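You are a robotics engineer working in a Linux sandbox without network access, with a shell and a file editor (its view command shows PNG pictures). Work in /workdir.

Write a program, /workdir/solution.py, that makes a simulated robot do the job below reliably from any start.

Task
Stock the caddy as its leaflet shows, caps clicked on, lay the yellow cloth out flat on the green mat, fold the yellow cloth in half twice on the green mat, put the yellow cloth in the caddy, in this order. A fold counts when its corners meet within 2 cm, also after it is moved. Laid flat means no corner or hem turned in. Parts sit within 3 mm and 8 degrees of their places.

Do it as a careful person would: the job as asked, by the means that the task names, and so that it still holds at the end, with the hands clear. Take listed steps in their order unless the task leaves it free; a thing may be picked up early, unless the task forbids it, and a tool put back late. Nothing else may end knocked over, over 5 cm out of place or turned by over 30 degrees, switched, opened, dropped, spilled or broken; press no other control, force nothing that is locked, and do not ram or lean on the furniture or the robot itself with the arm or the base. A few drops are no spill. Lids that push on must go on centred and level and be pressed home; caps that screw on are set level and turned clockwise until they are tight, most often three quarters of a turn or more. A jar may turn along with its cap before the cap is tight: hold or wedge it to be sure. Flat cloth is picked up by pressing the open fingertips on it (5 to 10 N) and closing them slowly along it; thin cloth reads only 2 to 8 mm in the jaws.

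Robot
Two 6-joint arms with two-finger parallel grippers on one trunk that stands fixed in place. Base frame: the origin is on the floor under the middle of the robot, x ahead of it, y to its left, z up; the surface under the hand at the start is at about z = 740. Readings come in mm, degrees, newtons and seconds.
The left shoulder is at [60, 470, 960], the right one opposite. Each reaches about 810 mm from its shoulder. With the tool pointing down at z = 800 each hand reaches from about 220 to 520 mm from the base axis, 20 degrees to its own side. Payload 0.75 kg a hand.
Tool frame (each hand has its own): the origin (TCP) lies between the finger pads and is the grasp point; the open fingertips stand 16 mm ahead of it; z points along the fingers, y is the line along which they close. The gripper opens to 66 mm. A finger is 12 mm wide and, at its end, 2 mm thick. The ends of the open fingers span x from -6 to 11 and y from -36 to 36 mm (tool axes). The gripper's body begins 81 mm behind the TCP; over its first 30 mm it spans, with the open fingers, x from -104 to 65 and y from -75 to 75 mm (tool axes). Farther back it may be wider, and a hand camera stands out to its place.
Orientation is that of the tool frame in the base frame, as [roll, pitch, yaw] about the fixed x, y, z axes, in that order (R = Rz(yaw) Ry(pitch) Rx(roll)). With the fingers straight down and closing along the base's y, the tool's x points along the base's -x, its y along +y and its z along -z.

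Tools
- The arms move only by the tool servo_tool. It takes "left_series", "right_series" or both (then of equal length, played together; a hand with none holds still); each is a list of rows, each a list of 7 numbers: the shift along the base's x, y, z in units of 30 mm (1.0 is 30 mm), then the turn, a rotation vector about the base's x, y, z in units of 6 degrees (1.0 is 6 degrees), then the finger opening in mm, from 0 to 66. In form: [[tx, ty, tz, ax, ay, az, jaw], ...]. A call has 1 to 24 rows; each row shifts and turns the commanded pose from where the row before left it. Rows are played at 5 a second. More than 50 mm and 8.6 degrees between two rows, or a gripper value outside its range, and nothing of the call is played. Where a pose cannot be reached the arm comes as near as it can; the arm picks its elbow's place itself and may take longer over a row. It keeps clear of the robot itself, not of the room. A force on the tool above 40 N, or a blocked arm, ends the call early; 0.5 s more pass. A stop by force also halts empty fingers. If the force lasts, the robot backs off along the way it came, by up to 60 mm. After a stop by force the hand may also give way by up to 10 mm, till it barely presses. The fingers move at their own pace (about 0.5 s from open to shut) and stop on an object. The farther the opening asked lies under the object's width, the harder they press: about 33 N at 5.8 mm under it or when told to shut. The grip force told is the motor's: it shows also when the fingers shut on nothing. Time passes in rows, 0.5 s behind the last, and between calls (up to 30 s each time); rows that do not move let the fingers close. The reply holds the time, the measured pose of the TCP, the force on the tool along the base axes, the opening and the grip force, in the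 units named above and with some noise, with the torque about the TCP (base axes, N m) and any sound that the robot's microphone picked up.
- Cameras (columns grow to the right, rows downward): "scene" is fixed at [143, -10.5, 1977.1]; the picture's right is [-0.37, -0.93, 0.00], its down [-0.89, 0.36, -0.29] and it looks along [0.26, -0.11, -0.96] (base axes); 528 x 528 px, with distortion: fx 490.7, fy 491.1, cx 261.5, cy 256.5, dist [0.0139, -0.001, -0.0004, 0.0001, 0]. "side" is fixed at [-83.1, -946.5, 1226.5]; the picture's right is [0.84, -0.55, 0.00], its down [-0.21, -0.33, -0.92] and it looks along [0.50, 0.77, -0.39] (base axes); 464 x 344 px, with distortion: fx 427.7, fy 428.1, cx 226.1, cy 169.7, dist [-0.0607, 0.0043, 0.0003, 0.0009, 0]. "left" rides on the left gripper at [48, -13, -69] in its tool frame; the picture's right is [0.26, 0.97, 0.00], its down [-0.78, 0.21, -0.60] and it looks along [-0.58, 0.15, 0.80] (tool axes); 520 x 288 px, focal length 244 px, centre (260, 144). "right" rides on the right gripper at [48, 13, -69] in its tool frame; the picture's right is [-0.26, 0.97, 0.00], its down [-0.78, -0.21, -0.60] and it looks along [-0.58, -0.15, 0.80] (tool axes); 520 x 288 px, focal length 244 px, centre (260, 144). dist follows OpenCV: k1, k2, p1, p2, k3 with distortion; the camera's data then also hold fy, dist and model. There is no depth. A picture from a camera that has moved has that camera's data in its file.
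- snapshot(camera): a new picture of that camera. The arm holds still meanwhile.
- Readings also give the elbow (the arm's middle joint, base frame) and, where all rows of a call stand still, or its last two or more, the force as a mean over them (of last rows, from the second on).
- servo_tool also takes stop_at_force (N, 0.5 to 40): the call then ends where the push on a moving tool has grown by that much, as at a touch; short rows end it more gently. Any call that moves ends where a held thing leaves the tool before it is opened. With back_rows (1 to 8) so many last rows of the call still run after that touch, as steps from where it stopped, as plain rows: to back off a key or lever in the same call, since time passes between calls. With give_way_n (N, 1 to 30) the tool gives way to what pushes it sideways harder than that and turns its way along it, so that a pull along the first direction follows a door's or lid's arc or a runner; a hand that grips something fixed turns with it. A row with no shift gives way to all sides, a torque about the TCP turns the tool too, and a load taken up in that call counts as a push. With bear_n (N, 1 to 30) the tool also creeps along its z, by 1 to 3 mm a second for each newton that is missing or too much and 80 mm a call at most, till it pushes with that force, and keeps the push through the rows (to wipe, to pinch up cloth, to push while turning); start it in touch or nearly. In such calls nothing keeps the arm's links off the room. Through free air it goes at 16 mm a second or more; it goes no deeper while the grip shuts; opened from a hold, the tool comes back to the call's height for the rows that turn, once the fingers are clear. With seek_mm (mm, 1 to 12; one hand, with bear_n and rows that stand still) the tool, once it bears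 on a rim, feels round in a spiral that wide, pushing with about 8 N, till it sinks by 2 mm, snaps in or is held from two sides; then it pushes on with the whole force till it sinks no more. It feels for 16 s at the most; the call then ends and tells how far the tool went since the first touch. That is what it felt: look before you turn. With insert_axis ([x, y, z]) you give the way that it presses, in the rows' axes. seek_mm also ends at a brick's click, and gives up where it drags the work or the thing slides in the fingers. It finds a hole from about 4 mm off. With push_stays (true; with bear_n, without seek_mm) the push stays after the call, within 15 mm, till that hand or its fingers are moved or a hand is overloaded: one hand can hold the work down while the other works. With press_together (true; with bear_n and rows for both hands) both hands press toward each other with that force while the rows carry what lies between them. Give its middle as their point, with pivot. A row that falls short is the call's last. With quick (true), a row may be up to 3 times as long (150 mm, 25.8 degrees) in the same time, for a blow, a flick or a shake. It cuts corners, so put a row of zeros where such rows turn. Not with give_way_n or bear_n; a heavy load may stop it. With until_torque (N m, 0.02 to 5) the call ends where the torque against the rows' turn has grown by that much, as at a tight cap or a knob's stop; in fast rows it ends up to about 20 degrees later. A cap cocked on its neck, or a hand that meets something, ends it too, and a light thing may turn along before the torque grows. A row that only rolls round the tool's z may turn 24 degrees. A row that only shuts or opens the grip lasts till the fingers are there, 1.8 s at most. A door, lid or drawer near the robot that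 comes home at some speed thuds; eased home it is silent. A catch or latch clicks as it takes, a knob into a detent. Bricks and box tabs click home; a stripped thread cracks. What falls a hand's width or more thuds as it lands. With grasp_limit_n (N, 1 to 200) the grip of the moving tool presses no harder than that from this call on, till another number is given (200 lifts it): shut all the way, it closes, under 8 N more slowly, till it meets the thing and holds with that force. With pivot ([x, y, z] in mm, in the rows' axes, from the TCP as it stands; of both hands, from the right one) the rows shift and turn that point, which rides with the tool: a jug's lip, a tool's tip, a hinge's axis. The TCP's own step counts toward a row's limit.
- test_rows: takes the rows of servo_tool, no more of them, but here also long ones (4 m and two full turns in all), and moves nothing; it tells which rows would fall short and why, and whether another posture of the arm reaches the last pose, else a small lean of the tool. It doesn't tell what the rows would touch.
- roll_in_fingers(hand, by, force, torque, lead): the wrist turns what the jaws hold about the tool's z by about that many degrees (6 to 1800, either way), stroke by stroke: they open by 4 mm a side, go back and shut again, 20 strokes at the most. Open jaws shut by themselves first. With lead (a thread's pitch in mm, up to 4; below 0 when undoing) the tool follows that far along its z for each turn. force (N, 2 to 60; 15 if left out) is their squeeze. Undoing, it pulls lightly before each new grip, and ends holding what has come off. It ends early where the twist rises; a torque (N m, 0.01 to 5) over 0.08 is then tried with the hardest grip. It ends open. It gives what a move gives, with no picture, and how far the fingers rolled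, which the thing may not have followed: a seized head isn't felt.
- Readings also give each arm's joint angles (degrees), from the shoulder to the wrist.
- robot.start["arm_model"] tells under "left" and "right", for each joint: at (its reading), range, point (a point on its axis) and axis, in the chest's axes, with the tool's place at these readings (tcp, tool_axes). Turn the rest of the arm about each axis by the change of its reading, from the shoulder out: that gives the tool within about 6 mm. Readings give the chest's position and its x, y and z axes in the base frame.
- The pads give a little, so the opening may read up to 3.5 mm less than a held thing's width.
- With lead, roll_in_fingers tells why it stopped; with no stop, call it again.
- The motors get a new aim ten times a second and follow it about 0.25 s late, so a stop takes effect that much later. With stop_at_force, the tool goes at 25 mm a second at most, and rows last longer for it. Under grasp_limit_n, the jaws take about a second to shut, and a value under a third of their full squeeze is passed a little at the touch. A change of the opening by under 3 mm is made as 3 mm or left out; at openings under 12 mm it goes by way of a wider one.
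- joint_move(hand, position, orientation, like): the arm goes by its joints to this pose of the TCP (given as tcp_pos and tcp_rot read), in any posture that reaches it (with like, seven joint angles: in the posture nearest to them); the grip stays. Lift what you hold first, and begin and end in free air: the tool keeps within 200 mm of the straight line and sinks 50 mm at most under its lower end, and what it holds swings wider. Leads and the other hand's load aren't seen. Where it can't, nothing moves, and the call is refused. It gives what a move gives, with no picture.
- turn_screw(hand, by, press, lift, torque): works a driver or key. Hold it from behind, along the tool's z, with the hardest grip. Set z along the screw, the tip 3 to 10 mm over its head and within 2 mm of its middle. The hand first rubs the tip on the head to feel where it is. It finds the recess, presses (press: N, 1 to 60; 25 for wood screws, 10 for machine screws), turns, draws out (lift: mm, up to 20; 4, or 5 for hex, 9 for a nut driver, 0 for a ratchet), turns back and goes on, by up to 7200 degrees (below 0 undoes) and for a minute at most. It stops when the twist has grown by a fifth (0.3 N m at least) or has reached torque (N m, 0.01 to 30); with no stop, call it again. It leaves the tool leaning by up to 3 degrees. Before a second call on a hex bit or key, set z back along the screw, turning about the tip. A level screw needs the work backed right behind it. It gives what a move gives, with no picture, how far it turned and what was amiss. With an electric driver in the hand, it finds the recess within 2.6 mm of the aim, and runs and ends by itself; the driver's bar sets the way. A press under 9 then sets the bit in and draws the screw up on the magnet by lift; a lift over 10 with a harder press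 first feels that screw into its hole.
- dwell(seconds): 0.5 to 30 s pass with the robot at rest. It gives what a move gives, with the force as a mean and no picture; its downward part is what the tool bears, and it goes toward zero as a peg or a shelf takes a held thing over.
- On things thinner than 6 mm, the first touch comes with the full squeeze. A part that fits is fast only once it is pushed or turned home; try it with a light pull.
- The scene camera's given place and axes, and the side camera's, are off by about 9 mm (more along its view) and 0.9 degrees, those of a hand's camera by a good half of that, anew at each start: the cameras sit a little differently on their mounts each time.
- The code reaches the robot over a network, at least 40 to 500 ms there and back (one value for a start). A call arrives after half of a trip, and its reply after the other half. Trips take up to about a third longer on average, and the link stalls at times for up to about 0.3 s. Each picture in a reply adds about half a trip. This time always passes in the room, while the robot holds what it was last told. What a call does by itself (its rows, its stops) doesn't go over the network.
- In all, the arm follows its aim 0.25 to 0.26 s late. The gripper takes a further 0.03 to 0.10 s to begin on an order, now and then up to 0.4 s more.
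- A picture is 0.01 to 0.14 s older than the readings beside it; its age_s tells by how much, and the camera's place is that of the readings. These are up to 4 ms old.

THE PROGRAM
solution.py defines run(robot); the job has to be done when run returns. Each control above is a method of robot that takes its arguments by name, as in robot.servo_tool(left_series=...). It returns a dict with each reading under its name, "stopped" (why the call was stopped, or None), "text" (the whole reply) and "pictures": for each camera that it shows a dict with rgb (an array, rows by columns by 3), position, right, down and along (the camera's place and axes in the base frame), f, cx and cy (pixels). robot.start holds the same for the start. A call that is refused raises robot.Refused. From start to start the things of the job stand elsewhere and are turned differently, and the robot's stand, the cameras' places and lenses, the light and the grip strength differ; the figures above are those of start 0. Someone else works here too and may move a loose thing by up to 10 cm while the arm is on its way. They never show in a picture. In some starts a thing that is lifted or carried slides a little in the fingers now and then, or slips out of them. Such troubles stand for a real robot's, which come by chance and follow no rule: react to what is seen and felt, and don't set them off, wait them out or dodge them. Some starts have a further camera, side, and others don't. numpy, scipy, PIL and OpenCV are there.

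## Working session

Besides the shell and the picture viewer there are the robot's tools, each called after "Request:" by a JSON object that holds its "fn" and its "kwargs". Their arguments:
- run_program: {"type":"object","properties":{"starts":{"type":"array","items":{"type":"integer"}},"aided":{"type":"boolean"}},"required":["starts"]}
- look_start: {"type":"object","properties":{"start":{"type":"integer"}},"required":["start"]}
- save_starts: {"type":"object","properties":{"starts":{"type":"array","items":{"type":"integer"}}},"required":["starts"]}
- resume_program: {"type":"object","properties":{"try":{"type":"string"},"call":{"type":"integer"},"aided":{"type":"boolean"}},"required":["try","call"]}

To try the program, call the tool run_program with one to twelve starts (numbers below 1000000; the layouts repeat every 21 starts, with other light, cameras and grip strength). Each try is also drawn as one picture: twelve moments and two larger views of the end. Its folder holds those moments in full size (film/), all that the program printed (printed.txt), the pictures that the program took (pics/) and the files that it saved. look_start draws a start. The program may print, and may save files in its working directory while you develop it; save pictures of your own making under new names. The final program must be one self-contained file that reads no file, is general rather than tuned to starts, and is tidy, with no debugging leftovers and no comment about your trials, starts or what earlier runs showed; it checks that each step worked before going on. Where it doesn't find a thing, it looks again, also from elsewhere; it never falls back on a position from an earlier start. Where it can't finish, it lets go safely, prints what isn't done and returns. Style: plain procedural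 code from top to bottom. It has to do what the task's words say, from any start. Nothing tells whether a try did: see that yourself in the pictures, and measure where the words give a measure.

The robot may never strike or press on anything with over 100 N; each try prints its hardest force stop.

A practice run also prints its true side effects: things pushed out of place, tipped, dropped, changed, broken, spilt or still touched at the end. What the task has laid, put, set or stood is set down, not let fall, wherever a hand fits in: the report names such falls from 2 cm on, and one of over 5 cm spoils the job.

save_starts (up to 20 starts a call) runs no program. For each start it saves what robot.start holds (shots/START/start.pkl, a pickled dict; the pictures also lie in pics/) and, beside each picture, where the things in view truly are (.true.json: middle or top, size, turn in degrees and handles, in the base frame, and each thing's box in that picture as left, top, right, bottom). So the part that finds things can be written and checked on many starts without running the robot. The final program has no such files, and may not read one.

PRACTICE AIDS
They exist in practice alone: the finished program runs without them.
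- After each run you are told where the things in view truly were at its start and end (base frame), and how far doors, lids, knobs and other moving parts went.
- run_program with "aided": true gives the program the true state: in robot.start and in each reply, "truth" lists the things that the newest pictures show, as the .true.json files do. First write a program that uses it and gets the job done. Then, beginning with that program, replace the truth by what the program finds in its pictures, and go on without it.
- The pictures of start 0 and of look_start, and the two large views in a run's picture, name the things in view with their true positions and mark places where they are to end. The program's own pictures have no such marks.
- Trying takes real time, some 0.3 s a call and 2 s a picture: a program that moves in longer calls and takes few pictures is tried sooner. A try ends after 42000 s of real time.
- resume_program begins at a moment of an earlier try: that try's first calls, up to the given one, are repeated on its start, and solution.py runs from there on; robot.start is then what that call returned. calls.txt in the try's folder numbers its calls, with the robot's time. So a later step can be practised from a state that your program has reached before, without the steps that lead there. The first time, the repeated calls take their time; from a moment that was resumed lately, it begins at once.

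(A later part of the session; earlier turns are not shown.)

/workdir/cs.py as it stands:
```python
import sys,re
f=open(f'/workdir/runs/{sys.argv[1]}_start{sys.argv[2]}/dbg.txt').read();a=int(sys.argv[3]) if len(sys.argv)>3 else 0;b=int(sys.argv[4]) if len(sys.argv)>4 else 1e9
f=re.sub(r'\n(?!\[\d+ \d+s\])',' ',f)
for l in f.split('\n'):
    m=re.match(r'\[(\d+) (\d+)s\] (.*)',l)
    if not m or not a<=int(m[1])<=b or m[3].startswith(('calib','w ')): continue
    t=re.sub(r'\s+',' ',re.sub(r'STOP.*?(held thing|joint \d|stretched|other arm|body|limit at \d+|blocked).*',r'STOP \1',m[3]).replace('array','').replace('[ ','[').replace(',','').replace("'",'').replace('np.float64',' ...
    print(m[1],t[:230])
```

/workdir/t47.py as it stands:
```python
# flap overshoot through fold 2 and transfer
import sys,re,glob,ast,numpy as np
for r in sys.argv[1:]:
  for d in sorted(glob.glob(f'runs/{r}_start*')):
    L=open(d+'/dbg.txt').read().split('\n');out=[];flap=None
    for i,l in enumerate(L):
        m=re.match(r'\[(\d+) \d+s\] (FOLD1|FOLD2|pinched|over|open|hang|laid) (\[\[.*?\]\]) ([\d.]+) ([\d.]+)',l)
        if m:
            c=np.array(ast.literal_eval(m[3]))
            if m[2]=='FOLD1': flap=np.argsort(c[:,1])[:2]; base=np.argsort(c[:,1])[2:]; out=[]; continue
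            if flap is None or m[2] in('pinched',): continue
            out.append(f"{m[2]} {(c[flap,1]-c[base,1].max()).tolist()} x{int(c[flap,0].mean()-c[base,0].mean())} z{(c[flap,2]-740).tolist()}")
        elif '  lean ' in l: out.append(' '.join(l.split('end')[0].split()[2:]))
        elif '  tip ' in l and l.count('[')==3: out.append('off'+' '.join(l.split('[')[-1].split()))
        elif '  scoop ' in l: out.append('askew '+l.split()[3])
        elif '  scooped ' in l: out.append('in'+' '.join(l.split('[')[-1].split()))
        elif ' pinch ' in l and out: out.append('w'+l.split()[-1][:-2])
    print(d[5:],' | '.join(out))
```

```bash
cd /workdir && cat t45.py | head -40; python3 t45.py 1 050 2>&1 | tail -20; python3 t45.py 2 050 2>&1 | tail -30; python3 t47.py 050 | tail -14
```

```text
import sys,re,glob,ast,numpy as np,itertools
for r in sys.argv[2:]:
  for d in sorted(glob.glob(f'runs/{r}_start*')):
    L=open(d+'/dbg.txt').read().split('\n')
    for i,l in enumerate(L):
        m=re.match(r'\[(\d+) \d+s\] (FOLD[%s]) (\[\[.*?\]\]) ([\d.]+) ([\d.]+)'%sys.argv[1],l)
        if m:
            c=np.array(ast.literal_eval(m[3]))
            if m[2]=='FOLD1':
                g=min(([c[0]-c[1],c[2]-c[3]],[c[0]-c[3],c[1]-c[2]]),key=lambda p:sum(np.linalg.norm(v) for v in p)); e=[int(np.linalg.norm(v)) for v in g]
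            else: g=np.ptp(c,axis=0); e=int(max(np.linalg.norm(a-b) for a in c for b in c)),int(max(np.linalg.norm((a-b)[:2]) for a in c for b in c))
            print(d[5:],m[1],m[2],e,np.array(g).tolist(),'top',int(float(m[5])-740),' '.join(L[i+1].split('flaw')[1].split('[[')[0].split()))
050_start1 147 FOLD1 [7, 9] [[0, -6, -4], [1, 9, 3]] top 17 5.1 [145. 299. 146. 298.]
050_start10 166 FOLD1 [29, 5] [[-12, -6, 26], [1, 2, 5]] top 27 7.0 [151. 297. 147. 300.]
050_start11 151 FOLD1 [3, 3] [[-2, -2, -1], [-2, -2, -1]] top 13 6.2 [148. 299. 148. 300.]
050_start15 137 FOLD1 [4, 3] [[-3, 0, -3], [-3, -1, -2]] top 10 5.0 [151. 295. 150. 300.]
050_start17 288 FOLD1 [34, 10] [[26, -23, -4], [-4, -2, 10]] top 16 8.8 [152. 295. 150. 303.]
050_start19 221 FOLD1 [7, 17] [[-7, -1, 2], [13, 5, -11]] top 18 4.9 [149. 293. 152. 300.]
050_start2 190 FOLD1 [3, 10] [[1, -3, 1], [-1, 10, -1]] top 13 6.0 [147. 298. 148. 300.]
050_start3 229 FOLD1 [15, 9] [[13, -8, -3], [-4, 1, 8]] top 15 11.9 [149. 294. 146. 297.]
050_start5 149 FOLD1 [32, 1] [[-1, -32, 3], [-1, 0, -1]] top 17 5.2 [149. 297. 148. 300.]
050_start6 128 FOLD1 [3, 9] [[-2, -1, -3], [2, 2, -9]] top 12 6.2 [149. 299. 151. 301.]
050_start7 158 FOLD1 [5, 4] [[-2, -5, -1], [-4, -1, -1]] top 10 6.6 [150. 292. 147. 302.]
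050_start9 267 FOLD1 [3, 6] [[-2, -2, 1], [-2, 6, -1]] top 12 8.8 [148. 296. 147. 301.]
050_start1 179 FOLD2 (24, 24) [6, 24, 7] top 19 9.6 [153. 153. 151. 156.]
050_start1 205 FOLD2 (13, 10) [10, 8, 8] top 21 9.4 [144. 142. 154. 152.]
050_start10 199 FOLD2 (12, 11) [7, 11, 5] top 21 9.1 [155. 150. 151. 155.]
050_start10 225 FOLD2 (10, 9) [5, 8, 7] top 22 7.2 [149. 148. 152. 147.]
050_start11 183 FOLD2 (22, 21) [4, 21, 9] top 20 7.1 [155. 156. 149. 154.]
050_start11 209 FOLD2 (10, 8) [5, 7, 9] top 27 6.4 [148. 137. 149. 151.]
050_start15 169 FOLD2 (24, 24) [12, 24, 12] top 19 5.1 [154. 159. 147. 153.]
050_start15 195 FOLD2 (16, 13) [6, 13, 12] top 26 5.4 [148. 151. 138. 148.]
050_start17 323 FOLD2 (35, 35) [22, 31, 5] top 21 9.2 [156. 165. 147. 151.]
050_start17 349 FOLD2 (35, 35) [25, 28, 10] top 25 4.8 [150. 153. 144. 145.]
050_start19 253 FOLD2 (24, 24) [12, 21, 7] top 29 11.1 [156. 155. 147. 153.]
050_start19 279 FOLD2 (16, 16) [8, 14, 7] top 31 9.7 [145. 143. 149. 152.]
050_start2 222 FOLD2 (22, 22) [3, 22, 7] top 19 5.3 [152. 156. 148. 158.]
050_start2 248 FOLD2 (13, 12) [6, 12, 7] top 28 4.4 [146. 147. 140. 149.]
050_start3 261 FOLD2 (22, 21) [21, 5, 6] top 28 11.6 [154. 149. 139. 151.]
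050_start3 287 FOLD2 (18, 17) [17, 5, 8] top 27 7.9 [149. 144. 145. 149.]
050_start5 181 FOLD2 (42, 42) [3, 42, 5] top 20 7.0 [156. 152. 146. 151.]
050_start5 207 FOLD2 (34, 33) [7, 33, 8] top 25 7.7 [147. 142. 146. 147.]
050_start6 160 FOLD2 (19, 19) [3, 19, 7] top 20 8.2 [157. 155. 148. 155.]
050_start6 186 FOLD2 (34, 34) [16, 32, 4] top 30 9.7 [150. 156. 152. 144.]
050_start7 190 FOLD2 (15, 12) [6, 11, 10] top 20 6.0 [152. 150. 147. 144.]
050_start7 216 FOLD2 (13, 7) [7, 4, 12] top 22 5.1 [147. 141. 146. 148.]
050_start9 302 FOLD2 (19, 19) [4, 19, 5] top 18 11.0 [155. 151. 148. 159.]
050_start9 328 FOLD2 (9, 8) [3, 8, 8] top 23 5.1 [147. 146. 147. 151.]
050_start1 lean 0 tip [ 3.5 35.2 0. ] | over [-33, -25] x0 z[30, 36] | off1.3 0.1 20.2] | open [11, 16] x3 z[9, 3] | FOLD2 [11, 15] x4 z[8, 3] | askew 0 | in-1.6 10.9 -0.6] | w4.2 | hang [-4, 3] x6 z[8, 6] | laid [-3, 2] x7 z[13, 10] | FOLD2 [-4, 1] x7 z[13, 10]
050_start10 lean 5 tip [ 5.2 36.2 0. ] | over [-44, -31] x-1 z[37, 43] | off1.5 0.6 21.9] | open [6, 9] x4 z[6, 1] | FOLD2 [9, 9] x3 z[6, 1] | askew 0 | in5. 6.6 1.7] | w4.8 | hang [-6, -1] x4 z[9, 7] | laid [-7, -2] x5 z[13, 12] | FOLD2 [-8, -2] x4 z[12, 11]
050_start11 lean 5 tip [ 7.6 32.9 0. ] | over [-37, -34] x-6 z[34, 36] | off-1.1 0.7 20.5] | open [11, 17] x3 z[10, 7] | FOLD2 [12, 17] x3 z[10, 7] | askew 0 | in4.1 8.1 2.9] | w4.3 | hang [-1, 4] x2 z[11, 10] | laid [-2, 3] x3 z[14, 12] | FOLD2 [-2, 4] x3 z[14, 12]
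050_start15 lean 0 tip [ 3.4 35.3 0. ] | over [-25, -24] x-18 z[53, 41] | off0.7 -0.8 20.5] | open [14, 24] x-7 z[13, 4] | FOLD2 [15, 23] x-6 z[13, 3] | askew 0 | in1.8 9.7 0.4] | w4.1 | hang [0, 11] x-5 z[12, 3] | laid [-4, 9] x-3 z[17, 8] | FOLD2 [-5, 8] x-3 z[17, 8]
050_start17 lean 0 tip [ 3. 35.9 0. ] | over [6, -3] x-14 z[42, 14] | off1.6 -1.1 20.2] | open [27, -2] x-12 z[19, 7] | FOLD2 [28, -3] x-12 z[6, 6] | askew 0 | in1.2 9. 0.7] | w4.4 | hang [15, -17] x-14 z[13, 7] | laid [13, -16] x-14 z[16, 11] | FOLD2 [13, -15] x-14 z[15, 11]
050_start19 lean 0 tip [ 3. 36.7 0. ] | over [3, -41] x-17 z[38, 39] | off0.8 1.3 21.4] | open [18, 7] x-4 z[1, 10] | FOLD2 [19, 9] x-4 z[1, 8] | askew 0 | in4.9 6.6 1.8] | w4.2 | hang [9, -5] x-1 z[2, 10] | laid [6, -8] x1 z[7, 12] | FOLD2 [6, -8] x1 z[7, 12]
050_start2 lean 0 tip [ 3. 35.4 0. ] | over [-29, -28] x-2 z[27, 37] | off0.2 -0.7 20.2] | open [14, 5] x1 z[8, 7] | FOLD2 [16, 7] x0 z[8, 7] | askew 0 | in0.3 8.6 0.5] | w4.7 | hang [8, -3] x-5 z[8, 6] | laid [8, -3] x-4 z[12, 11] | FOLD2 [8, -4] x-4 z[12, 11]
050_start3 lean 5 tip [ 2.5 33.1 0. ] | over [-2, 1] x-19 z[16, 15] | off0.5 -0.2 20.7] | open [3, 5] x-16 z[9, 9] | FOLD2 [4, 4] x-15 z[5, 7] | askew -24 | in-0. 10.2 -1. ] | w3.2 | hang [2, 1] x-13 z[3, 4] | laid [3, 4] x-11 z[12, 11] | FOLD2 [3, 4] x-11 z[12, 11]
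050_start5 lean 0 tip [ 1.5 35. 0. ] | over [-41, -43] x-5 z[30, 29] | off-0.2 -0.5 20. ] | open [12, 7] x-2 z[7, 12] | FOLD2 [12, 7] x-1 z[6, 6] | askew 0 | in3.6 6.6 0. ] | w4.2 | hang [8, 2] x5 z[6, 6] | laid [6, 2] x4 z[12, 11] | FOLD2 [6, 2] x3 z[13, 13]
050_start6 lean 0 tip [ 2.7 34. 0. ] | over [-40, -34] x-6 z[34, 41] | off1. -0.3 20.5] | open [13, 18] x0 z[11, 8] | FOLD2 [15, 18] x0 z[8, 3] | askew 0 | in-1.8 10.3 -1.1] | w4.5 | hang [-19, 6] x6 z[6, 7] | laid [-28, 4] x7 z[11, 10] | FOLD2 [-27, 5] x8 z[10, 10]
050_start7 lean 0 tip [ 2.7 34.5 0. ] | over [-43, -36] x-8 z[33, 33] | off-0.5 0.2 20.4] | open [9, 10] x-4 z[14, 12] | FOLD2 [10, 11] x-2 z[11, 11] | askew 0 | in1.1 8.4 -2.9] | w4.8 | hang [-2, 0] x-1 z[12, 12] | laid [-4, -1] x-2 z[17, 17] | FOLD2 [-4, -2] x-2 z[17, 17]
050_start9 lean 0 tip [ 3.6 36. 0. ] | over [-25, -41] x-2 z[41, 32] | off0. -0.4 21.5] | open [15, 9] x1 z[13, 19] | FOLD2 [15, 10] x2 z[4, 6] | askew 0 | in1.2 9.1 -1. ] | w4.9 | hang [8, 2] x-2 z[6, 8] | laid [7, 2] x-1 z[12, 13] | FOLD2 [7, 2] x-2 z[11, 13]
```

```bash
cd /workdir && cat src/kin.py src/cam.py src/calib.py src/parts.py
```

```text
import numpy as np
import cv2
from scipy import ndimage
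from scipy.optimize import least_squares
from scipy.spatial.transform import Rotation

# Lengths are in mm and angles in degrees. A pose is a pair (position, rotation matrix).

HANDS = ("left", "right")
TABLE = 740.0
UP = np.array([0.0, 0.0, 1.0])
SHOULDER = {"left": np.array([60.0, 470.0, 960.0]), "right": np.array([60.0, -470.0, 960.0])}
UPPER_ARM = np.array([59.55, 0.0, 300.0])
FOREARM = 300.0
HAND_LENGTH = 199.7
FLANGE_TO_TOOL = np.array([[0.0, 0, 1], [0, 1, 0], [-1, 0, 0]])
JOINT_LOW = np.array([-170, -100, 20, -170, -100, -170])
JOINT_HIGH = np.array([170, 67, 172, 170, 122, 170])
OPEN = 66.0
TIP = 16.0

S = {}  # what the program knows at the moment: readings, commands, calibration, places of things


# ---------------------------------------------------------------- geometry and kinematics

def unit(v):
    return np.asarray(v, float) / max(np.linalg.norm(v), 1e-9)


def wrap(angle):
    return (angle + 180.0) % 360.0 - 180.0


def heading(v):
    return np.degrees(np.arctan2(v[1], v[0]))


def towards(angle):
    return np.array([np.cos(np.radians(angle)), np.sin(np.radians(angle)), 0.0])


def at(xy, z):
    return np.array([xy[0], xy[1], z], float)


def turn(vector):
    return cv2.Rodrigues(np.radians(np.asarray(vector, float)))[0]


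def turn_vector(R):
    return Rotation.from_matrix(R).as_rotvec(degrees=True)


def tool_frame(azimuth, lean, roll=0.0):
    """Fingers leaning from straight down towards azimuth; without roll they close along a level line."""
    return turn([0, 0, azimuth]) @ turn([0, -lean, 0]) @ turn([0, 0, roll]) @ np.diag([-1.0, 1, -1])


def chain(hand, q):
    """Axes of the six joints, a point on each, and the tool's pose."""
    R = turn([0, 0, q[0]])
    axes = [UP, R[:, 1], R[:, 1]]
    elbow = SHOULDER[hand] + R @ turn([0, q[1], 0]) @ UPPER_ARM
    R = R @ turn([0, q[1] + q[2] - 90, 0])
    wrist = elbow + FOREARM * R[:, 0]
    axes.append(R[:, 0])
    R = R @ turn([q[3], 0, 0])
    axes.append(R[:, 1])
    R = R @ turn([0, q[4], 0]) @ turn([q[5], 0, 0])
    axes.append(R[:, 0])
    points = [SHOULDER[hand], SHOULDER[hand], elbow, wrist, wrist, wrist]
    return np.array(axes), np.array(points), (wrist + HAND_LENGTH * R[:, 0], R @ FLANGE_TO_TOOL)


def joints_for(hand, pose, near=None):
    """Joint angles for a pose, elbow up, with the wrist turned nearest to `near`."""
    p, R = pose
    d = p - HAND_LENGTH * R[:, 2] - SHOULDER[hand]
    upper, span = np.linalg.norm(UPPER_ARM), np.linalg.norm(d)
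    rise = np.degrees(np.arctan2(d[2], np.hypot(d[0], d[1])))
    at_shoulder = np.degrees(np.arccos(np.clip((upper**2 + span**2 - FOREARM**2) / (2 * upper * span), -1, 1)))
    at_wrist = np.degrees(np.arccos(np.clip((FOREARM**2 + span**2 - upper**2) / (2 * FOREARM * span), -1, 1)))
    q0 = heading(d)
    q1 = np.degrees(np.arctan2(UPPER_ARM[2], UPPER_ARM[0])) - rise - at_shoulder
    q2 = at_wrist - rise + 90 - q1
    M = (turn([0, 0, q0]) @ turn([0, at_wrist - rise, 0])).T @ R @ FLANGE_TO_TOOL.T
    q3, q5 = np.degrees([np.arctan2(M[1, 0], -M[2, 0]), np.arctan2(M[0, 1], M[0, 2])])
    q4 = np.degrees(np.arccos(np.clip(M[0, 0], -1, 1)))
    options = [np.array([q0, q1, q2, q3, q4, q5]), np.array([q0, q1, q2, q3 + 180, -q4, q5 + 180])]
    if near is None:
        options[1][3:] = wrap(options[1][3:])
        return min(options, key=lambda q: abs(q[3]))
    return min((near + wrap(q - near) for q in options), key=lambda q: np.abs(q - near).sum())


def within_limits(hand, q):
    read = q - S["model"][hand][:6]
    return bool(np.all(read >= JOINT_LOW) and np.all(read <= JOINT_HIGH))


def blend(a, b, s):
    return a[0] + s * (b[0] - a[0]), turn(s * turn_vector(b[1] @ a[1].T)) @ a[1]
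# ---------------------------------------------------------------- cameras and outlines

def project(view, points):
    """Pixels (column, row) of points; those behind the camera go far off the picture."""
    c = (points - view["t"]) @ view["R"]
    depth = c[..., 2:]
    xy = np.where(depth > 5, c[..., :2] / np.maximum(depth, 5), 50.0)
    r2 = np.minimum((xy**2).sum(-1, keepdims=True), 1.5)
    return xy * (1 + view["k"][0] * r2 + view["k"][1] * r2**2) * view["f"] + view["centre"]


def rays(view, pixels):
    seen = (np.asarray(pixels, float) - view["centre"]) / view["f"]
    xy = seen
    for _ in range(4):
        r2 = (xy**2).sum(-1, keepdims=True)
        xy = seen / (1 + view["k"][0] * r2 + view["k"][1] * r2**2)
    d = np.concatenate([xy, np.ones_like(xy[..., :1])], -1) @ view["R"].T
    return d / np.linalg.norm(d, axis=-1, keepdims=True)


def on_plane(view, pixels, z):
    d = rays(view, pixels)
    return view["t"] + d * (z - view["t"][2]) / np.minimum(d[..., 2:], -1e-3)


def sample(image, pixels, outside=0.0, order=1):
    return ndimage.map_coordinates(image, [pixels[..., 1], pixels[..., 0]], order=order, cval=outside)


def raw_view(name, picture):
    """A picture with its camera as the robot reports it."""
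    u, _, v = np.linalg.svd(np.array([picture["right"], picture["down"], picture["along"]], float).T)
    return {"name": name, "rgb": picture["rgb"], "R": u @ v, "t": np.array(picture["position"], float),
            "f": np.array([picture["f"], picture.get("fy", picture["f"])], float),
            "centre": np.array([picture["cx"], picture["cy"]]) - 0.5, "k": list(picture.get("dist", [0, 0]))[:2],
            "free": np.ones(picture["rgb"].shape[:2], np.float32)}


def nudged(view, x):
    """The view with its camera turned (x[:3]) and shifted (x[3:6]) in its own axes."""
    return dict(view, R=view["R"] @ turn(x[:3]), t=view["t"] + view["R"] @ x[3:6])


def line_samples(a, b, outward, step):
    """Rows of (point, tangent, outward direction) along a straight edge."""
    count = max(2, int(np.linalg.norm(b - a) / step))
    points = a + ((np.arange(count) + 0.5) / count)[:, None] * (b - a)
    return np.c_[points, np.tile(np.r_[unit(b - a), outward], (count, 1))]


def box_outline(low, high, eye, step):
    """Samples of those edges of an upright box that form its outline seen from `eye`."""
    ends, out = np.array([low, high], float), []
    for along in range(3):
        i, j = (along + 1) % 3, (along + 2) % 3
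        for si in (0, 1):
            for sj in (0, 1):
                if ((eye[i] > ends[si, i]) == si) == ((eye[j] > ends[sj, j]) == sj):
                    continue
                a, outward = ends[0].copy(), np.zeros(3)
                a[i], a[j] = ends[si, i], ends[sj, j]
                outward[i], outward[j] = 2 * si - 1, 2 * sj - 1
                b = a.copy()
                b[along] = ends[1, along]
                out.append(line_samples(a, b, outward, step))
    return np.vstack(out)


def find_edges(view, image, samples, radius, least):
    """Searches across each sample for the place where `image` rises outwards.

    Returns the pixels found, the outline's normals and which samples found an edge."""
    points = samples[:, :3]
    start = project(view, points)
    along = project(view, points + 0.5 * samples[:, 3:6]) - start
    along /= np.maximum(np.linalg.norm(along, axis=1, keepdims=True), 1e-9)
    normal = along[:, ::-1] * [1, -1]
    normal *= np.sign(((project(view, points + 0.5 * samples[:, 6:9]) - start) * normal).sum(1))[:, None]
    steps = np.arange(-radius - 1, radius + 1.01, 0.5)
    line = start[:, None] + steps[:, None] * normal[:, None]
    profile = sum(sample(image, line + k * along[:, None], np.nan) for k in (-1, 0, 1)) / 3
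    free = sample(view["free"], line, order=0)
    rise = np.nan_to_num(profile[:, 2:] - profile[:, :-2]) * free[:, 1:-1]
    steps = steps[1:-1]
    row = np.arange(len(points))
    best = np.clip((rise * np.exp(-0.7 * (steps / radius)**2)).argmax(1), 1, len(steps) - 2)
    before, peak, after = rise[row, best - 1], rise[row, best], rise[row, best + 1]
    offset = steps[best] + 0.5 * np.clip(0.5 * (before - after) / np.minimum(before - 2 * peak + after, -1e-6), -1, 1)
    found = (peak > least) & (free[:, len(steps) // 2 + 1] > 0) & (peak >= before) & (peak >= after)
    return start + offset[:, None] * normal, normal, found


def edge_errors(view, points, pixels, normals):
    return ((project(view, points) - pixels) * normals).sum(1)

# ---------------------------------------------------------------- colours

def hue_sat_val(view):
    """Hue in degrees, saturation and brightness, with the camera's colour cast taken out once it is known."""
    if "hsv" not in view:
        rgb = view["rgb"].astype(np.float32) * S["gain"].get(view["name"], np.ones(3)).astype(np.float32) / 255
        view["hsv"] = cv2.split(cv2.cvtColor(cv2.GaussianBlur(rgb, (0, 0), 0.7), cv2.COLOR_RGB2HSV))
    return view["hsv"]


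def ramp(value, low, high):
    return np.clip((value - low) / (high - low), 0, 1)


def hue_near(hue, middle, width, soft=4.0):
    return ramp(width - np.abs(wrap(hue - middle)), -soft, soft)


def mat_colour(view):
    hue, sat, val = hue_sat_val(view)
    return hue_near(hue, 152, 35) * ramp(sat, 0.15, 0.25) * ramp(val, 0.1, 0.16)


def mat_brightness(view):
    on_mat = mat_colour(view) > 0.9
    return float(np.median(hue_sat_val(view)[2][on_mat])) if on_mat.sum() > 200 else 0.4


# ---------------------------------------------------------------- the caddy, and calibration on it

# In the caddy's own frame: origin under its middle, x towards the rack.
CADDY_LOW, CADDY_HIGH = np.array([-133.0, -100, 0]), np.array([133.0, 100, 28])
RACK_LOW, RACK_HIGH = np.array([72.0, -97, 4]), np.array([130.0, 97, 26])
TRAY_MIDDLE = np.array([-29.0, 0, 4])
MODEL_SPREAD = np.array([1.2, 0.8, 0.8, 2.5, 2.5, 2.5, 14, 5, 3, 0.4, 0.4, 0.4, 4, 4, 7])


def from_caddy(points, caddy=None):
    x, y, yaw = S["caddy"] if caddy is None else caddy
    return points @ turn([0, 0, yaw]).T + [x, y, TABLE]


def to_caddy(points, caddy=None):
    x, y, yaw = S["caddy"] if caddy is None else caddy
    return (points - [x, y, TABLE]) @ turn([0, 0, yaw])


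def camera_in_tool(hand):
    side = 1 if hand == "right" else -1
    u, _, v = np.linalg.svd([[-0.2557 * side, -0.7759, -0.5768], [0.9668, -0.205 * side, -0.1526 * side],
                             [0, -0.5967, 0.8025]])
    return {"R": u @ v, "t": np.array([48, 12.7 * side, -69.5])}


def finger_outline(opening):
    """Samples of the fingertips' edges that the hand's own camera sees, in the tool's frame."""
    out = []
    for side in (-1, 1):
        y = opening / 2
        far, near = np.array([0.1, side * (y + 0.35), 16]), np.array([10.0, side * (y + 0.55), 16.4])
        inner, outer = np.array([-0.347, side * 0.09, -1]), np.array([0.216, side * 0.4, -1])
        back = near + [0, side * 0.5, 0]
        out += [line_samples(far + inner, far + 25 * inner, [-1, -side, 0], 2),
                line_samples(0.9 * far + 0.1 * near, 0.15 * far + 0.85 * near, [0, -side, 3], 1),
                line_samples(back + outer, back + 19 * outer, [1, side, 1], 2)]
    return np.vstack(out)


def clear_of_fingers(view, opening):
    camera = nudged(dict(view, **camera_in_tool(view["name"])), S["model"][view["name"]][9:])
    hidden = np.zeros(view["rgb"].shape[:2], np.uint8)
    for side in (-1, 1):
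        finger = np.array([[0, 0, 16], [10, 1, 16.5], [-24, 6, -54], [22, 22, -26], [28, 24, -40], [27, 24, -52],
                           [27, 4, -52], [-20, 25, -54]])
        pixels = project(camera, (finger + [0, opening / 2, 0]) * [1, side, 1])
        cv2.fillConvexPoly(hidden, cv2.convexHull(np.clip(pixels, -3000, 3000).astype(np.int32)), 1)
    margin = 9 if view["name"] in S["gain"] else 31
    return (1 - cv2.dilate(hidden, np.ones((margin, margin), np.uint8))).astype(np.float32)


def calibrated(raw, model):
    """A hand camera's view put right by a model: six joint offsets, a shift, and the camera's seat."""
    axes, points, _ = raw["chain"]
    view = nudged(raw, model[9:])
    for axis, point, offset in list(zip(axes, points, model))[::-1]:
        R = turn(axis * offset)
        view["R"], view["t"] = R @ view["R"], point + R @ (view["t"] - point)
    view["t"] = view["t"] + model[6:9]
    return view


def look(name):
    raw = raw_view(name, call("snapshot", camera=name)["pictures"][name])
    if name not in HANDS:
        return nudged(raw, S["model"][name])
    raw["chain"] = chain(name, read_joints(name))
    raw["free"] = clear_of_fingers(raw, reading(name, "gripper_width"))
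    return dict(calibrated(raw, S["model"][name]), raw=raw)


def fit_mount(hand, views):
    """Finds how the camera sits on the hand from the outline of the open fingers."""
    background = np.max([view["rgb"].max(2) for view in views], 0)
    image = cv2.GaussianBlur(np.minimum(background, 130).astype(np.float32), (0, 0), 0.7)
    camera = dict(views[0], **camera_in_tool(hand), free=np.ones(image.shape, np.float32))
    samples, x = finger_outline(OPEN), np.zeros(6)
    for radius in (40, 25, 12, 6, 3):
        pixels, normals, found = find_edges(nudged(camera, x), image, samples, radius, 6)
        edges = samples[found, :3], pixels[found], normals[found]
        x = least_squares(lambda x: np.r_[softened(edge_errors(nudged(camera, x), *edges), radius / 6),
                                          0.5 * x / MODEL_SPREAD[9:]], x).x
    S["model"][hand][9:] = x
    S["fingers"][hand] = camera, edges


def softened(errors, scale):
    """Errors whose squares grow ever more slowly beyond `scale`, so that strays count little."""
    return np.sign(errors) * scale * np.sqrt(np.log1p((errors / scale)**2))


def grid(xs, ys, z):
    return np.array([[x, y, z] for x in xs for y in ys], float)


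def caddy_patches(view):
    """Pairs of points on and round the caddy and a map of the colour that belongs there."""
    _, sat, val = hue_sat_val(view)
    level = mat_brightness(view)
    white = ramp(sat, 0.28, 0.18) * ramp(val, 0.9 * level, 1.2 * level)
    dark = ramp(val, 0.75 * level, 0.55 * level) * ramp(sat, 0.6, 0.45)
    around = np.vstack([grid(np.linspace(-130, 110, 8), (-116, 116), 10), grid([-152], np.linspace(-90, 90, 6), 10)])
    patches = [(grid(np.linspace(-120, 52, 6), np.linspace(-88, 88, 6), 8), white),
               (grid((80, 101, 122), np.linspace(-88, 88, 8), 27), dark), (around, mat_colour(view))]
    return [(points, np.where(view["free"] > 0, cv2.blur(colour, (3, 3)), 0.4)) for points, colour in patches]


def search_caddy(view, near=(520.0, -150.0, 0.0), within=330):
    """The caddy's place (x, y, yaw) that best explains a view, and its score from 0 to 1."""
    patches = caddy_patches(view)
    best, score = np.array(near), 0.0
    for reach, step, yaws in ((within, 15, np.arange(-24, 25, 8)), (16, 4, np.arange(-6, 7, 2))):
        shifts = grid(*[np.arange(-reach, reach + 1, step)] * 2, 0)
        centre, score = best, 0.0
        for yaw in yaws:
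            caddy = centre + [0, 0, yaw]
            scores = np.mean([sample(colour, project(view, from_caddy(points, caddy) + shifts[:, None]), 0.3, 0).mean(1)
                              for points, colour in patches], 0)
< truncated lines 347-379 >
...rack = box_outline(CADDY_LOW, CADDY_HIGH, eye, 6), box_outline(RACK_LOW, RACK_HIGH, eye, 4)
    at_rim = eye + (rack[:, :3] - eye) * ((CADDY_HIGH[2] - eye[2]) / (rack[:, 2:3] - eye[2]))
    hidden = (np.abs(at_rim[:, :2]) > RACK_HIGH[:2] + 0.5).any(1)
    rack[hidden & (rack[:, 0] > RACK_LOW[0]), 2] = CADDY_HIGH[2]
    rack = rack[~hidden | (rack[:, 0] > RACK_LOW[0]) & (rack[:, 5] == 0)]
    R = turn([0, 0, (S["caddy"] if caddy is None else caddy)[2]])
    edges = []
    for samples, image, least in ((shell, greenness(view), 5), (rack, brightness(view), 10)):
        placed = np.c_[from_caddy(samples[:, :3], caddy), samples[:, 3:6] @ R.T, samples[:, 6:] @ R.T]
        pixels, normals, found = find_edges(view, image, placed, radius, least)
        edges.append((samples[found, :3], pixels[found], normals[found]))
    return tuple(np.vstack(column) for column in zip(*edges))


def fitted_to_caddy(view, radii, spread=(3, 3, 3, 12, 12, 12)):
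    """The view with its camera moved so that the caddy's outline fits, and the edges that agree."""
    x = np.zeros(6)
    for radius in radii:
        points, pixels, normals = caddy_edges(nudged(view, x), radius)
        placed = from_caddy(points)
        x = least_squares(lambda x: np.r_[softened(edge_errors(nudged(view, x), placed, pixels, normals), radius / 5),
                                          x / spread], x).x
    good = np.abs(edge_errors(nudged(view, x), placed, pixels, normals)) < 1.0
    return nudged(view, x), (points[good], pixels[good], normals[good])


def adjust(hand, sightings, free_caddy, scale=1.0):
    """Fits a hand's model, and if asked the caddy's place, to the edges seen in several views."""
    camera, fingers = S["fingers"][hand]

    def errors(x):
        caddy = S["caddy"] + x[15:] * free_caddy
        seen = [edge_errors(calibrated(raw, x[:15]), from_caddy(points, caddy), pixels, normals)
                for raw, (points, pixels, normals) in sightings]
        return np.r_[0.35 * softened(np.concatenate(seen), scale),
                     softened(edge_errors(nudged(camera, x[9:15]), *fingers), 0.5),
                     0.6 * x[:15] / MODEL_SPREAD, 0.001 * x[15:]]

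    x = least_squares(errors, np.r_[S["model"][hand], 0, 0, 0], x_scale="jac").x
    S["model"][hand], S["caddy"] = x[:15], S["caddy"] + x[15:] * free_caddy


def learn_colour_cast(name, views):
    floor = from_caddy(grid(np.linspace(-95, 40, 8), np.linspace(-65, 65, 8), 4))
    seen = []
    for view in views:
        pixels = project(view, floor)
        rgb = np.stack([sample(view["rgb"][..., c], pixels, order=0) for c in range(3)], 1).astype(float)
        seen += [c / c.mean() for c, free in zip(rgb, sample(view["free"], pixels, order=0))
                 if free and 0.7 * c.max() < c.min() and 90 < c.max() < 250]
    S["gain"][name] = 1 / np.median(seen, 0) if len(seen) > 10 else np.ones(3)


def calibrate_from(hand, views, free_caddy):
    """Calibrates an arm from its camera's views of the caddy. Returns the number of views that fit well."""
    raws = [view["raw"] for view in views]
    fit_mount(hand, raws)
    S["gain"][hand] = np.ones(3)
    for raw in raws:
        raw["free"] = clear_of_fingers(raw, OPEN)
    sightings = []
    for raw in raws:
        view = calibrated(raw, S["model"][hand])
        fits = [fitted_to_caddy(v, (9, 6, 4, 2.5))[1] for v in [view] + aimed_at_caddy(view, 8, 3)]
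        sightings.append((raw, max(fits, key=lambda edges: len(edges[0]))))
    for scale in (20, 2):
        adjust(hand, [sighting for sighting in sightings if len(sighting[1][0]) > 60] or sightings, free_caddy, scale)
    for radius in (4, 2.5):
        sightings = [(raw, caddy_edges(calibrated(raw, S["model"][hand]), radius)) for raw in raws]
        adjust(hand, sightings, free_caddy)
    views = [calibrated(raw, S["model"][hand]) for raw in raws]
    learn_colour_cast(hand, views)
    agreeing = [(np.abs(edge_errors(view, from_caddy(points), pixels, normals)) < 1).sum()
                for view, (_, (points, pixels, normals)) in zip(views, sightings)]
    dbg("calib", hand, S["model"][hand].round(1), S["caddy"].round(1), np.array(agreeing), np.array([len(s[1][0]) for s in sightings]), S["gain"][hand].round(2).tolist())
    return views, sum(count > 60 for count in agreeing)


def begin(robot):
    S.clear()
    S.update(robot=robot, reading=robot.start, sounds="", gain={}, fingers={}, feet={}, seated=[],
             jaw={hand: OPEN for hand in HANDS},
             play={hand: np.zeros(6) for hand in HANDS}, push={hand: np.zeros(3) for hand in HANDS},
             model={"left": np.zeros(15), "right": np.zeros(15), "scene": np.zeros(6), "side": np.zeros(6)})


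# ---------------------------------------------------------------- finding the parts

# Profiles from the foot up: height, radius and the colour above that height. For the flat brush, half its thickness.
PROFILES = {
    "bottle": [(0, 17, "blue"), (28, 17, "pale"), (68, 17, "blue"), (75, 16.5, "blue"), (82, 11, "pale"),
               (86, 11, "pale"), (87, 9, "pale"), (96, 9, "pale"), (97, 6, "pale"), (106, 6, "pale")],
    "tube": [(0, 12, "pale"), (72, 12, "pale"), (73, 11, "pale"), (76, 11, "pale"), (77, 8, "any"), (83, 8, "any")],
    "brush": [(0, 7, "yellow"), (30, 7, "yellow"), (58, 5, "any"), (67, 5, "dark"), (68, 4.2, "dark"), (90, 4.2, "dark")],
    "puffer": [(0, 14, "red"), (26, 14, "red"), (32, 18, "red"), (40, 20.4, "red"), (48, 21, "red"), (57, 19.6, "red"),
               (65, 16, "red"), (71, 11, "red"), (75, 4.5, "dark"), (112, 1.5, "dark")],
    "lid": [(0, 12.3, "green"), (16, 12.3, "green")],
    "cap": [(0, 11, "orange"), (24, 11, "orange")]}
BRUSH_HALF_WIDTH = 12.6
HUES = {"blue": (205, 22, 0.5), "red": (0, 13, 0.6), "orange": (23, 9, 0.45), "yellow": (45, 10, 0.62),
        "green": (122, 17, 0.45), "cloth": (40, 17, 0.4)}


def colour_map(view, colour):
    """How much each pixel looks like a colour, from 0 to 1."""
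    maps = view.setdefault("maps", {})
    if colour not in maps:
        hue, sat, val = hue_sat_val(view)
        level = mat_brightness(view)
        if colour == "mat":
            maps[colour] = mat_colour(view) * (1 - colour_map(view, "green"))
        elif colour == "any":
            maps[colour] = 1 - colour_map(view, "mat")
        elif colour == "pale":
            maps[colour] = ramp(sat, 0.3 + 0.12 * hue_near(hue, 80, 45), 0.2) * ramp(val, 0.5 * level, 0.7 * level)
        elif colour == "dark":
            maps[colour] = ramp(val, 0.75 * level, 0.55 * level) * ramp(sat, 0.55, 0.4)
        else:
            middle, width, least = HUES[colour]
            dim = 0.35 * level if colour == "cloth" else 0.08
            maps[colour] = hue_near(hue, middle, width) * ramp(sat, least - 0.08, least + 0.08) * ramp(val, dim, 1.6 * dim)
    return maps[colour]


def height_of(name):
    return PROFILES[name][-1][0]


def section(name, z):
    """Radius and colour at a height."""
    heights, radii, colours = zip(*PROFILES[name])
    return np.interp(z, heights, radii), colours[np.searchsorted(heights, z, "right") - 1]


def rings(name, step=4.0):
    """Points on a part's surface in its own frame, ring above ring."""
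    heights = np.union1d([row[0] for row in PROFILES[name]], np.arange(0, height_of(name), step))
    round_ = np.array([towards(a) for a in np.arange(0, 360, 7.5)])
    square = round_ / np.linalg.norm(round_, 5, axis=1, keepdims=True)
    radii = [section(name, z)[0] for z in heights]
    return np.array([(square * [r, BRUSH_HALF_WIDTH, 0] if name == "brush" else r * round_) + z * UP
                     for r, z in zip(radii, heights)])


def part_evidence(view, name, feet):
    """For each place of the foot: how far a view speaks for the part standing there, and how much of it is in sight."""
    facing = at((view["t"] - feet).T, np.zeros(len(feet))).T
    facing /= np.maximum(np.linalg.norm(facing, axis=1, keepdims=True), 1e-6)
    across = np.cross(facing, UP)
    total, seen, levels = np.zeros(len(feet)), np.zeros(len(feet)), np.linspace(0.1, 0.92, 7) * height_of(name)
    for z in levels:
        radius, colour = section(name, z)
        like, mat = colour_map(view, colour), colour_map(view, "mat")
        wide = 1.3 * (BRUSH_HALF_WIDTH if name == "brush" else radius) + 4
        inside = project(view, feet + z * UP + radius * np.array([0.6 * facing + k * across for k in (-0.5, 0.5)]))
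        outside = project(view, feet + z * UP + wide * np.array([-across, across]))
        free = sample(view["free"], inside, order=0).mean(0)
        total += free * ((sample(like, inside) - 0.7 * sample(mat, inside)).mean(0)
                         - 0.8 * (sample(like, outside) * sample(view["free"], outside, order=0)).mean(0))
        seen += free
    ground = project(view, feet + 30 * np.array([-across, across, facing]))
    total += 0.25 * seen * (sample(colour_map(view, "mat"), ground).max(0) - 1)
    return total / len(levels), seen / len(levels)


def search_part(name, views, near=None, reach=0):
    """The likeliest place of a part's foot on the mat and its score, over all the mat or near a place."""
    x, y, _ = S["caddy"]
    if near is None:
        feet = grid(np.arange(245, x + 160, 6), np.arange(y - 300, y + 480, 6), TABLE)
        feet = feet[(np.abs(to_caddy(feet)[:, :2]) > CADDY_HIGH[:2] + 5).any(1)]
    else:
        feet = near + grid(*[np.arange(-reach, reach + 1, 3)] * 2, 0)
    for fine in (grid(*[np.arange(-6, 7, 1)] * 2, 0), None):
        evidence = np.array([part_evidence(view, name, feet) for view in views])
        scores = evidence[:, 0].sum(0) / (evidence[:, 1].sum(0) + 0.08 * len(views))
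        best = feet[scores.argmax()]
        if fine is not None:
            feet = best + fine
    return best, scores.max()


def silhouette(view, points):
    """Those points of a stack of rings that lie on its outline in a view: their indices, pixels and normals."""
    pixels = project(view, points)
    low = np.clip(pixels.reshape(-1, 2).min(0), -300, 800) - 8
    scaled = np.clip((pixels - low) * 3, 0, 3000)
    mask = np.zeros(tuple(scaled.reshape(-1, 2).max(0)[::-1].astype(int) + 24), np.uint8)
    for pair in zip(scaled, scaled[1:]):
        cv2.fillConvexPoly(mask, cv2.convexHull(np.rint(np.vstack(pair)).astype(np.int32)), 1)
    depth = cv2.distanceTransform(mask, cv2.DIST_L2, 5)
    scaled = scaled.reshape(-1, 2)
    chosen = np.flatnonzero(sample(depth, scaled) < 1.8)
    slope = np.gradient(cv2.GaussianBlur(mask.astype(np.float32), (0, 0), 4))
    normals = -np.c_[sample(slope[1], scaled[chosen]), sample(slope[0], scaled[chosen])]
    normals /= np.maximum(np.linalg.norm(normals, axis=1, keepdims=True), 1e-9)
    _, spread = np.unique(np.rint(scaled[chosen] / 6), axis=0, return_index=True)
    return chosen[spread], pixels.reshape(-1, 2)[chosen[spread]], normals[spread]


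def colour_borders(view, name, pose, own):
    """Points on the near side of a part where one colour meets another: as `silhouette`, with the colour inside."""
    out = []
    for below, above in zip(PROFILES[name], PROFILES[name][1:]):
        if below[2] != above[2] and above[1] > 4.6:
            ring = own[own[:, 0, 2] == above[0]][0]
            placed = ring @ pose[1].T + pose[0]
            outward = np.cross(np.roll(placed, -1, 0) - np.roll(placed, 1, 0), pose[1][:, 2])
            near = np.flatnonzero([unit(n) @ unit(view["t"] - p) > 0.25 for n, p in zip(outward, placed)])
            way, colour = (-1, above[2]) if below[2] in ("pale", "any") else (1, below[2])
            for k in near:
                before, here, after, up = project(view, np.array([placed[k - 1], placed[k], placed[(k + 1) % len(ring)],
                                                                  placed[k] + way * pose[1][:, 2]]))
                normal = unit((after - before)[::-1] * [1, -1])
                out.append((ring[k], here, normal * np.sign(normal @ (up - here)), colour))
    return out


def part_edges(view, name, pose, radius, hidden=None):
    """Points of a part's edges in its own frame with the pixels found for them and normals; and how many were sought.

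    Points between the two heights in `hidden` are left out."""
    own = rings(name)
    chosen, start, normals = silhouette(view, own @ pose[1].T + pose[0])
    sought = [(point, pixel, normal, section(name, point[2])[1])
              for point, pixel, normal in zip(own.reshape(-1, 3)[chosen], start, normals)]
    points, start, normals, colours = map(np.array, zip(*sought, *colour_borders(view, name, pose, own)))
    steps = np.arange(-radius - 2, radius + 2.01, 0.5)
    line = start[:, None] + steps[:, None] * normals[:, None]
    rgb = cv2.GaussianBlur(view["rgb"].astype(np.float32), (0, 0), 0.7)
    profile = np.stack([sample(rgb[..., c], line) for c in range(3)], -1)
    change = np.linalg.norm(profile[:, 5:-3] - profile[:, 3:-5], axis=2)
    like = np.zeros(line.shape[:2])
    for colour in set(colours):
        like[colours == colour] = sample(colour_map(view, colour), line[colours == colour])
    free = sample(view["free"], line, order=0)
    change *= free[:, 8:] * free[:, :-8]
    steps = steps[4:-4]
    strength = change * (0.1 + like[:, :-8]) * (1.25 - like[:, 8:]) * np.exp(-0.7 * (steps / radius)**2)
    row, best = np.arange(len(points)), np.clip(strength.argmax(1), 1, len(steps) - 2)
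    before, peak, after = change[row, best - 1], change[row, best], change[row, best + 1]
    offset = steps[best] + 0.5 * np.clip(0.5 * (before - after) / np.minimum(before - 2 * peak + after, -1e-6), -1, 1)
    in_sight = free[:, free.shape[1] // 2] > 0
    if hidden:
        in_sight &= (points[:, 2] < hidden[0]) | (points[:, 2] > hidden[1])
    found = (strength[row, best] > 3) & in_sight
    return (points[found], (start + offset[:, None] * normals)[found], normals[found]), in_sight.sum()


def fit_part(name, views, pose_for, spread, start, radii=(6, 4, 2.5)):
    """Fits the numbers that `pose_for` turns into a pose. Returns them and the share of the outline that agrees."""
    x = np.array(start, float)

    def errors(x):
        p, R = pose_for(x)
        return np.concatenate([edge_errors(view, e[0] @ R.T + p, *e[1:]) for view, (e, _) in zip(views, edges)])

    for radius in radii:
        edges = [part_edges(view, name, pose_for(x), radius) for view in views]
        x = least_squares(lambda x: np.r_[softened(errors(x), radius / 4), (x - start) / spread], x, x_scale=spread).x
    return x, (np.abs(errors(x)) < 1.3).sum() / max(sum(count for _, count in edges), 25)


def standing(x):
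    return at(x, TABLE), turn([0, 0, x[2]])


def fit_standing(name, views, foot):
    """Place and yaw of a part that stands near `foot`, and how well that fits."""
    fits = [fit_part(name, views, standing, np.array([8, 8, 40.0]), [foot[0], foot[1], yaw])
            for yaw in (np.arange(-75, 90, 30) if name == "brush" else [0])]
    return max(fits, key=lambda fit: fit[1])
```

```bash
cd /workdir && for d in runs/032_start*; do n=$(grep -n "FOLD2" $d/dbg.txt | wc -l); echo $d $n $(grep -c AGAIN $d/dbg.txt); done; grep -l "take_out\|caddy \[" runs/032_start*/dbg.txt; cat cq.py | head -30; cat fz.py | head -30
```

```text
runs/032_start23 0 0
runs/032_start24 0 0
runs/032_start25 2 1
runs/032_start29 0 0
runs/032_start30 0 0
runs/032_start31 0 0
runs/032_start32 0 0
runs/032_start33 0 0
runs/032_start34 0 0
runs/032_start38 0 0
runs/032_start39 0 0
runs/032_start41 2 1
runs/032_start25/dbg.txt
runs/032_start41/dbg.txt
import sys,re,subprocess
for st in sys.argv[2:]:
    out=subprocess.run(['python3','cs.py',sys.argv[1],st],capture_output=True,text=True).stdout.split('\n')
    print('== start',st); line=''
    for l in out:
        m=re.match(r'(\d+) (see \d+|gave up|FOLD\d|END|hang|laid) (\[\[.*\]\]) ([\d.]+) ([\d.]+)',l)
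        if m:
            if line: print(line)
            z=[int(c.split()[2])-740 for c in m[3].strip('[]').split('|')]
            line=f'{m[1]} {m[2]} {m[4]} top{float(m[5])-740:.0f} '+(str(z) if m[2].startswith(('see','gave')) else m[3])
        elif ' area ' in l: line+=' fl'+l.split()[4]
        elif ' hem ' in l: line+=' hem '+'/'.join(l.split()[2:4])
        elif ' pinch ' in l: line+=' '+' '.join(a[0].upper()+b for a,b in re.findall(r'(left|right) \(\[.*?\]\) ([\d.]+)',l))
        elif ' slid ' in l: line+=' slid'
        elif 'STOP' in l and 'held thing' not in l: line+=' STOP'
        elif 'stretched' in l: line+=' str'+l.split()[-1]
        elif ' lost ' in l and l.split()[-1]!='0': line+=' lost'+l.split()[-1]
        elif ' width ' in l or 'transfer' in l or 'fold' in l: line+=' '+' '.join(l.split()[1:])
    print(line)
# fz.py RUN START:from:to ... : zoomed views (all cams) centred on the true cloth, with true corners
from offl import *
import sys,os
ims=[];lab=[];cams=os.environ.get('CAMS','left,right,side').split(',');half=float(os.environ.get('HALF',150))
for spec in sys.argv[2:]:
    st,a,b=map(int,spec.split(':'))
    V,K=views_of(f'runs/{sys.argv[1]}_start{st}',cams,a,b)
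    for v in V:
        c=[t for t in v['truth'] or [] if t['name']=='yellow cloth']
        if not c: continue
        Wd=lambda p:from_caddy(np.array(p)-at(K['c0'],TABLE))
        q=Wd(c[0]['centre']);d=(q-v['t'])@v['R'][:,2];u=project(v,q);s=-1 if v['name'] in HANDS else 1
        h=half*v['f'][0]/max(d,170);k=s*125/h;M=np.array([[k,0,125-u[0]*k],[0,k,125-u[1]*k]]);im=cv2.warpAffine(v['rgb'],M,(250,250),flags=cv2.INTER_CUBIC)
        if v['name']!='side':
            for i,p in enumerate(Wd(c[0]['own_corners'])):
                e=M@[*project(v,p),1];dots(im,e,(255,0,0),2)
                if abs(e).max()<999: cv2.putText(im,str(i),(int(e[0])+3,int(e[1])-3),0,0.45,(0,0,255),1)
        ims.append(im);lab.append(f"{st} n{v['n']} {v['name'][0]}")
montage(ims,'v/a.jpg',cols=6,labels=lab)
```

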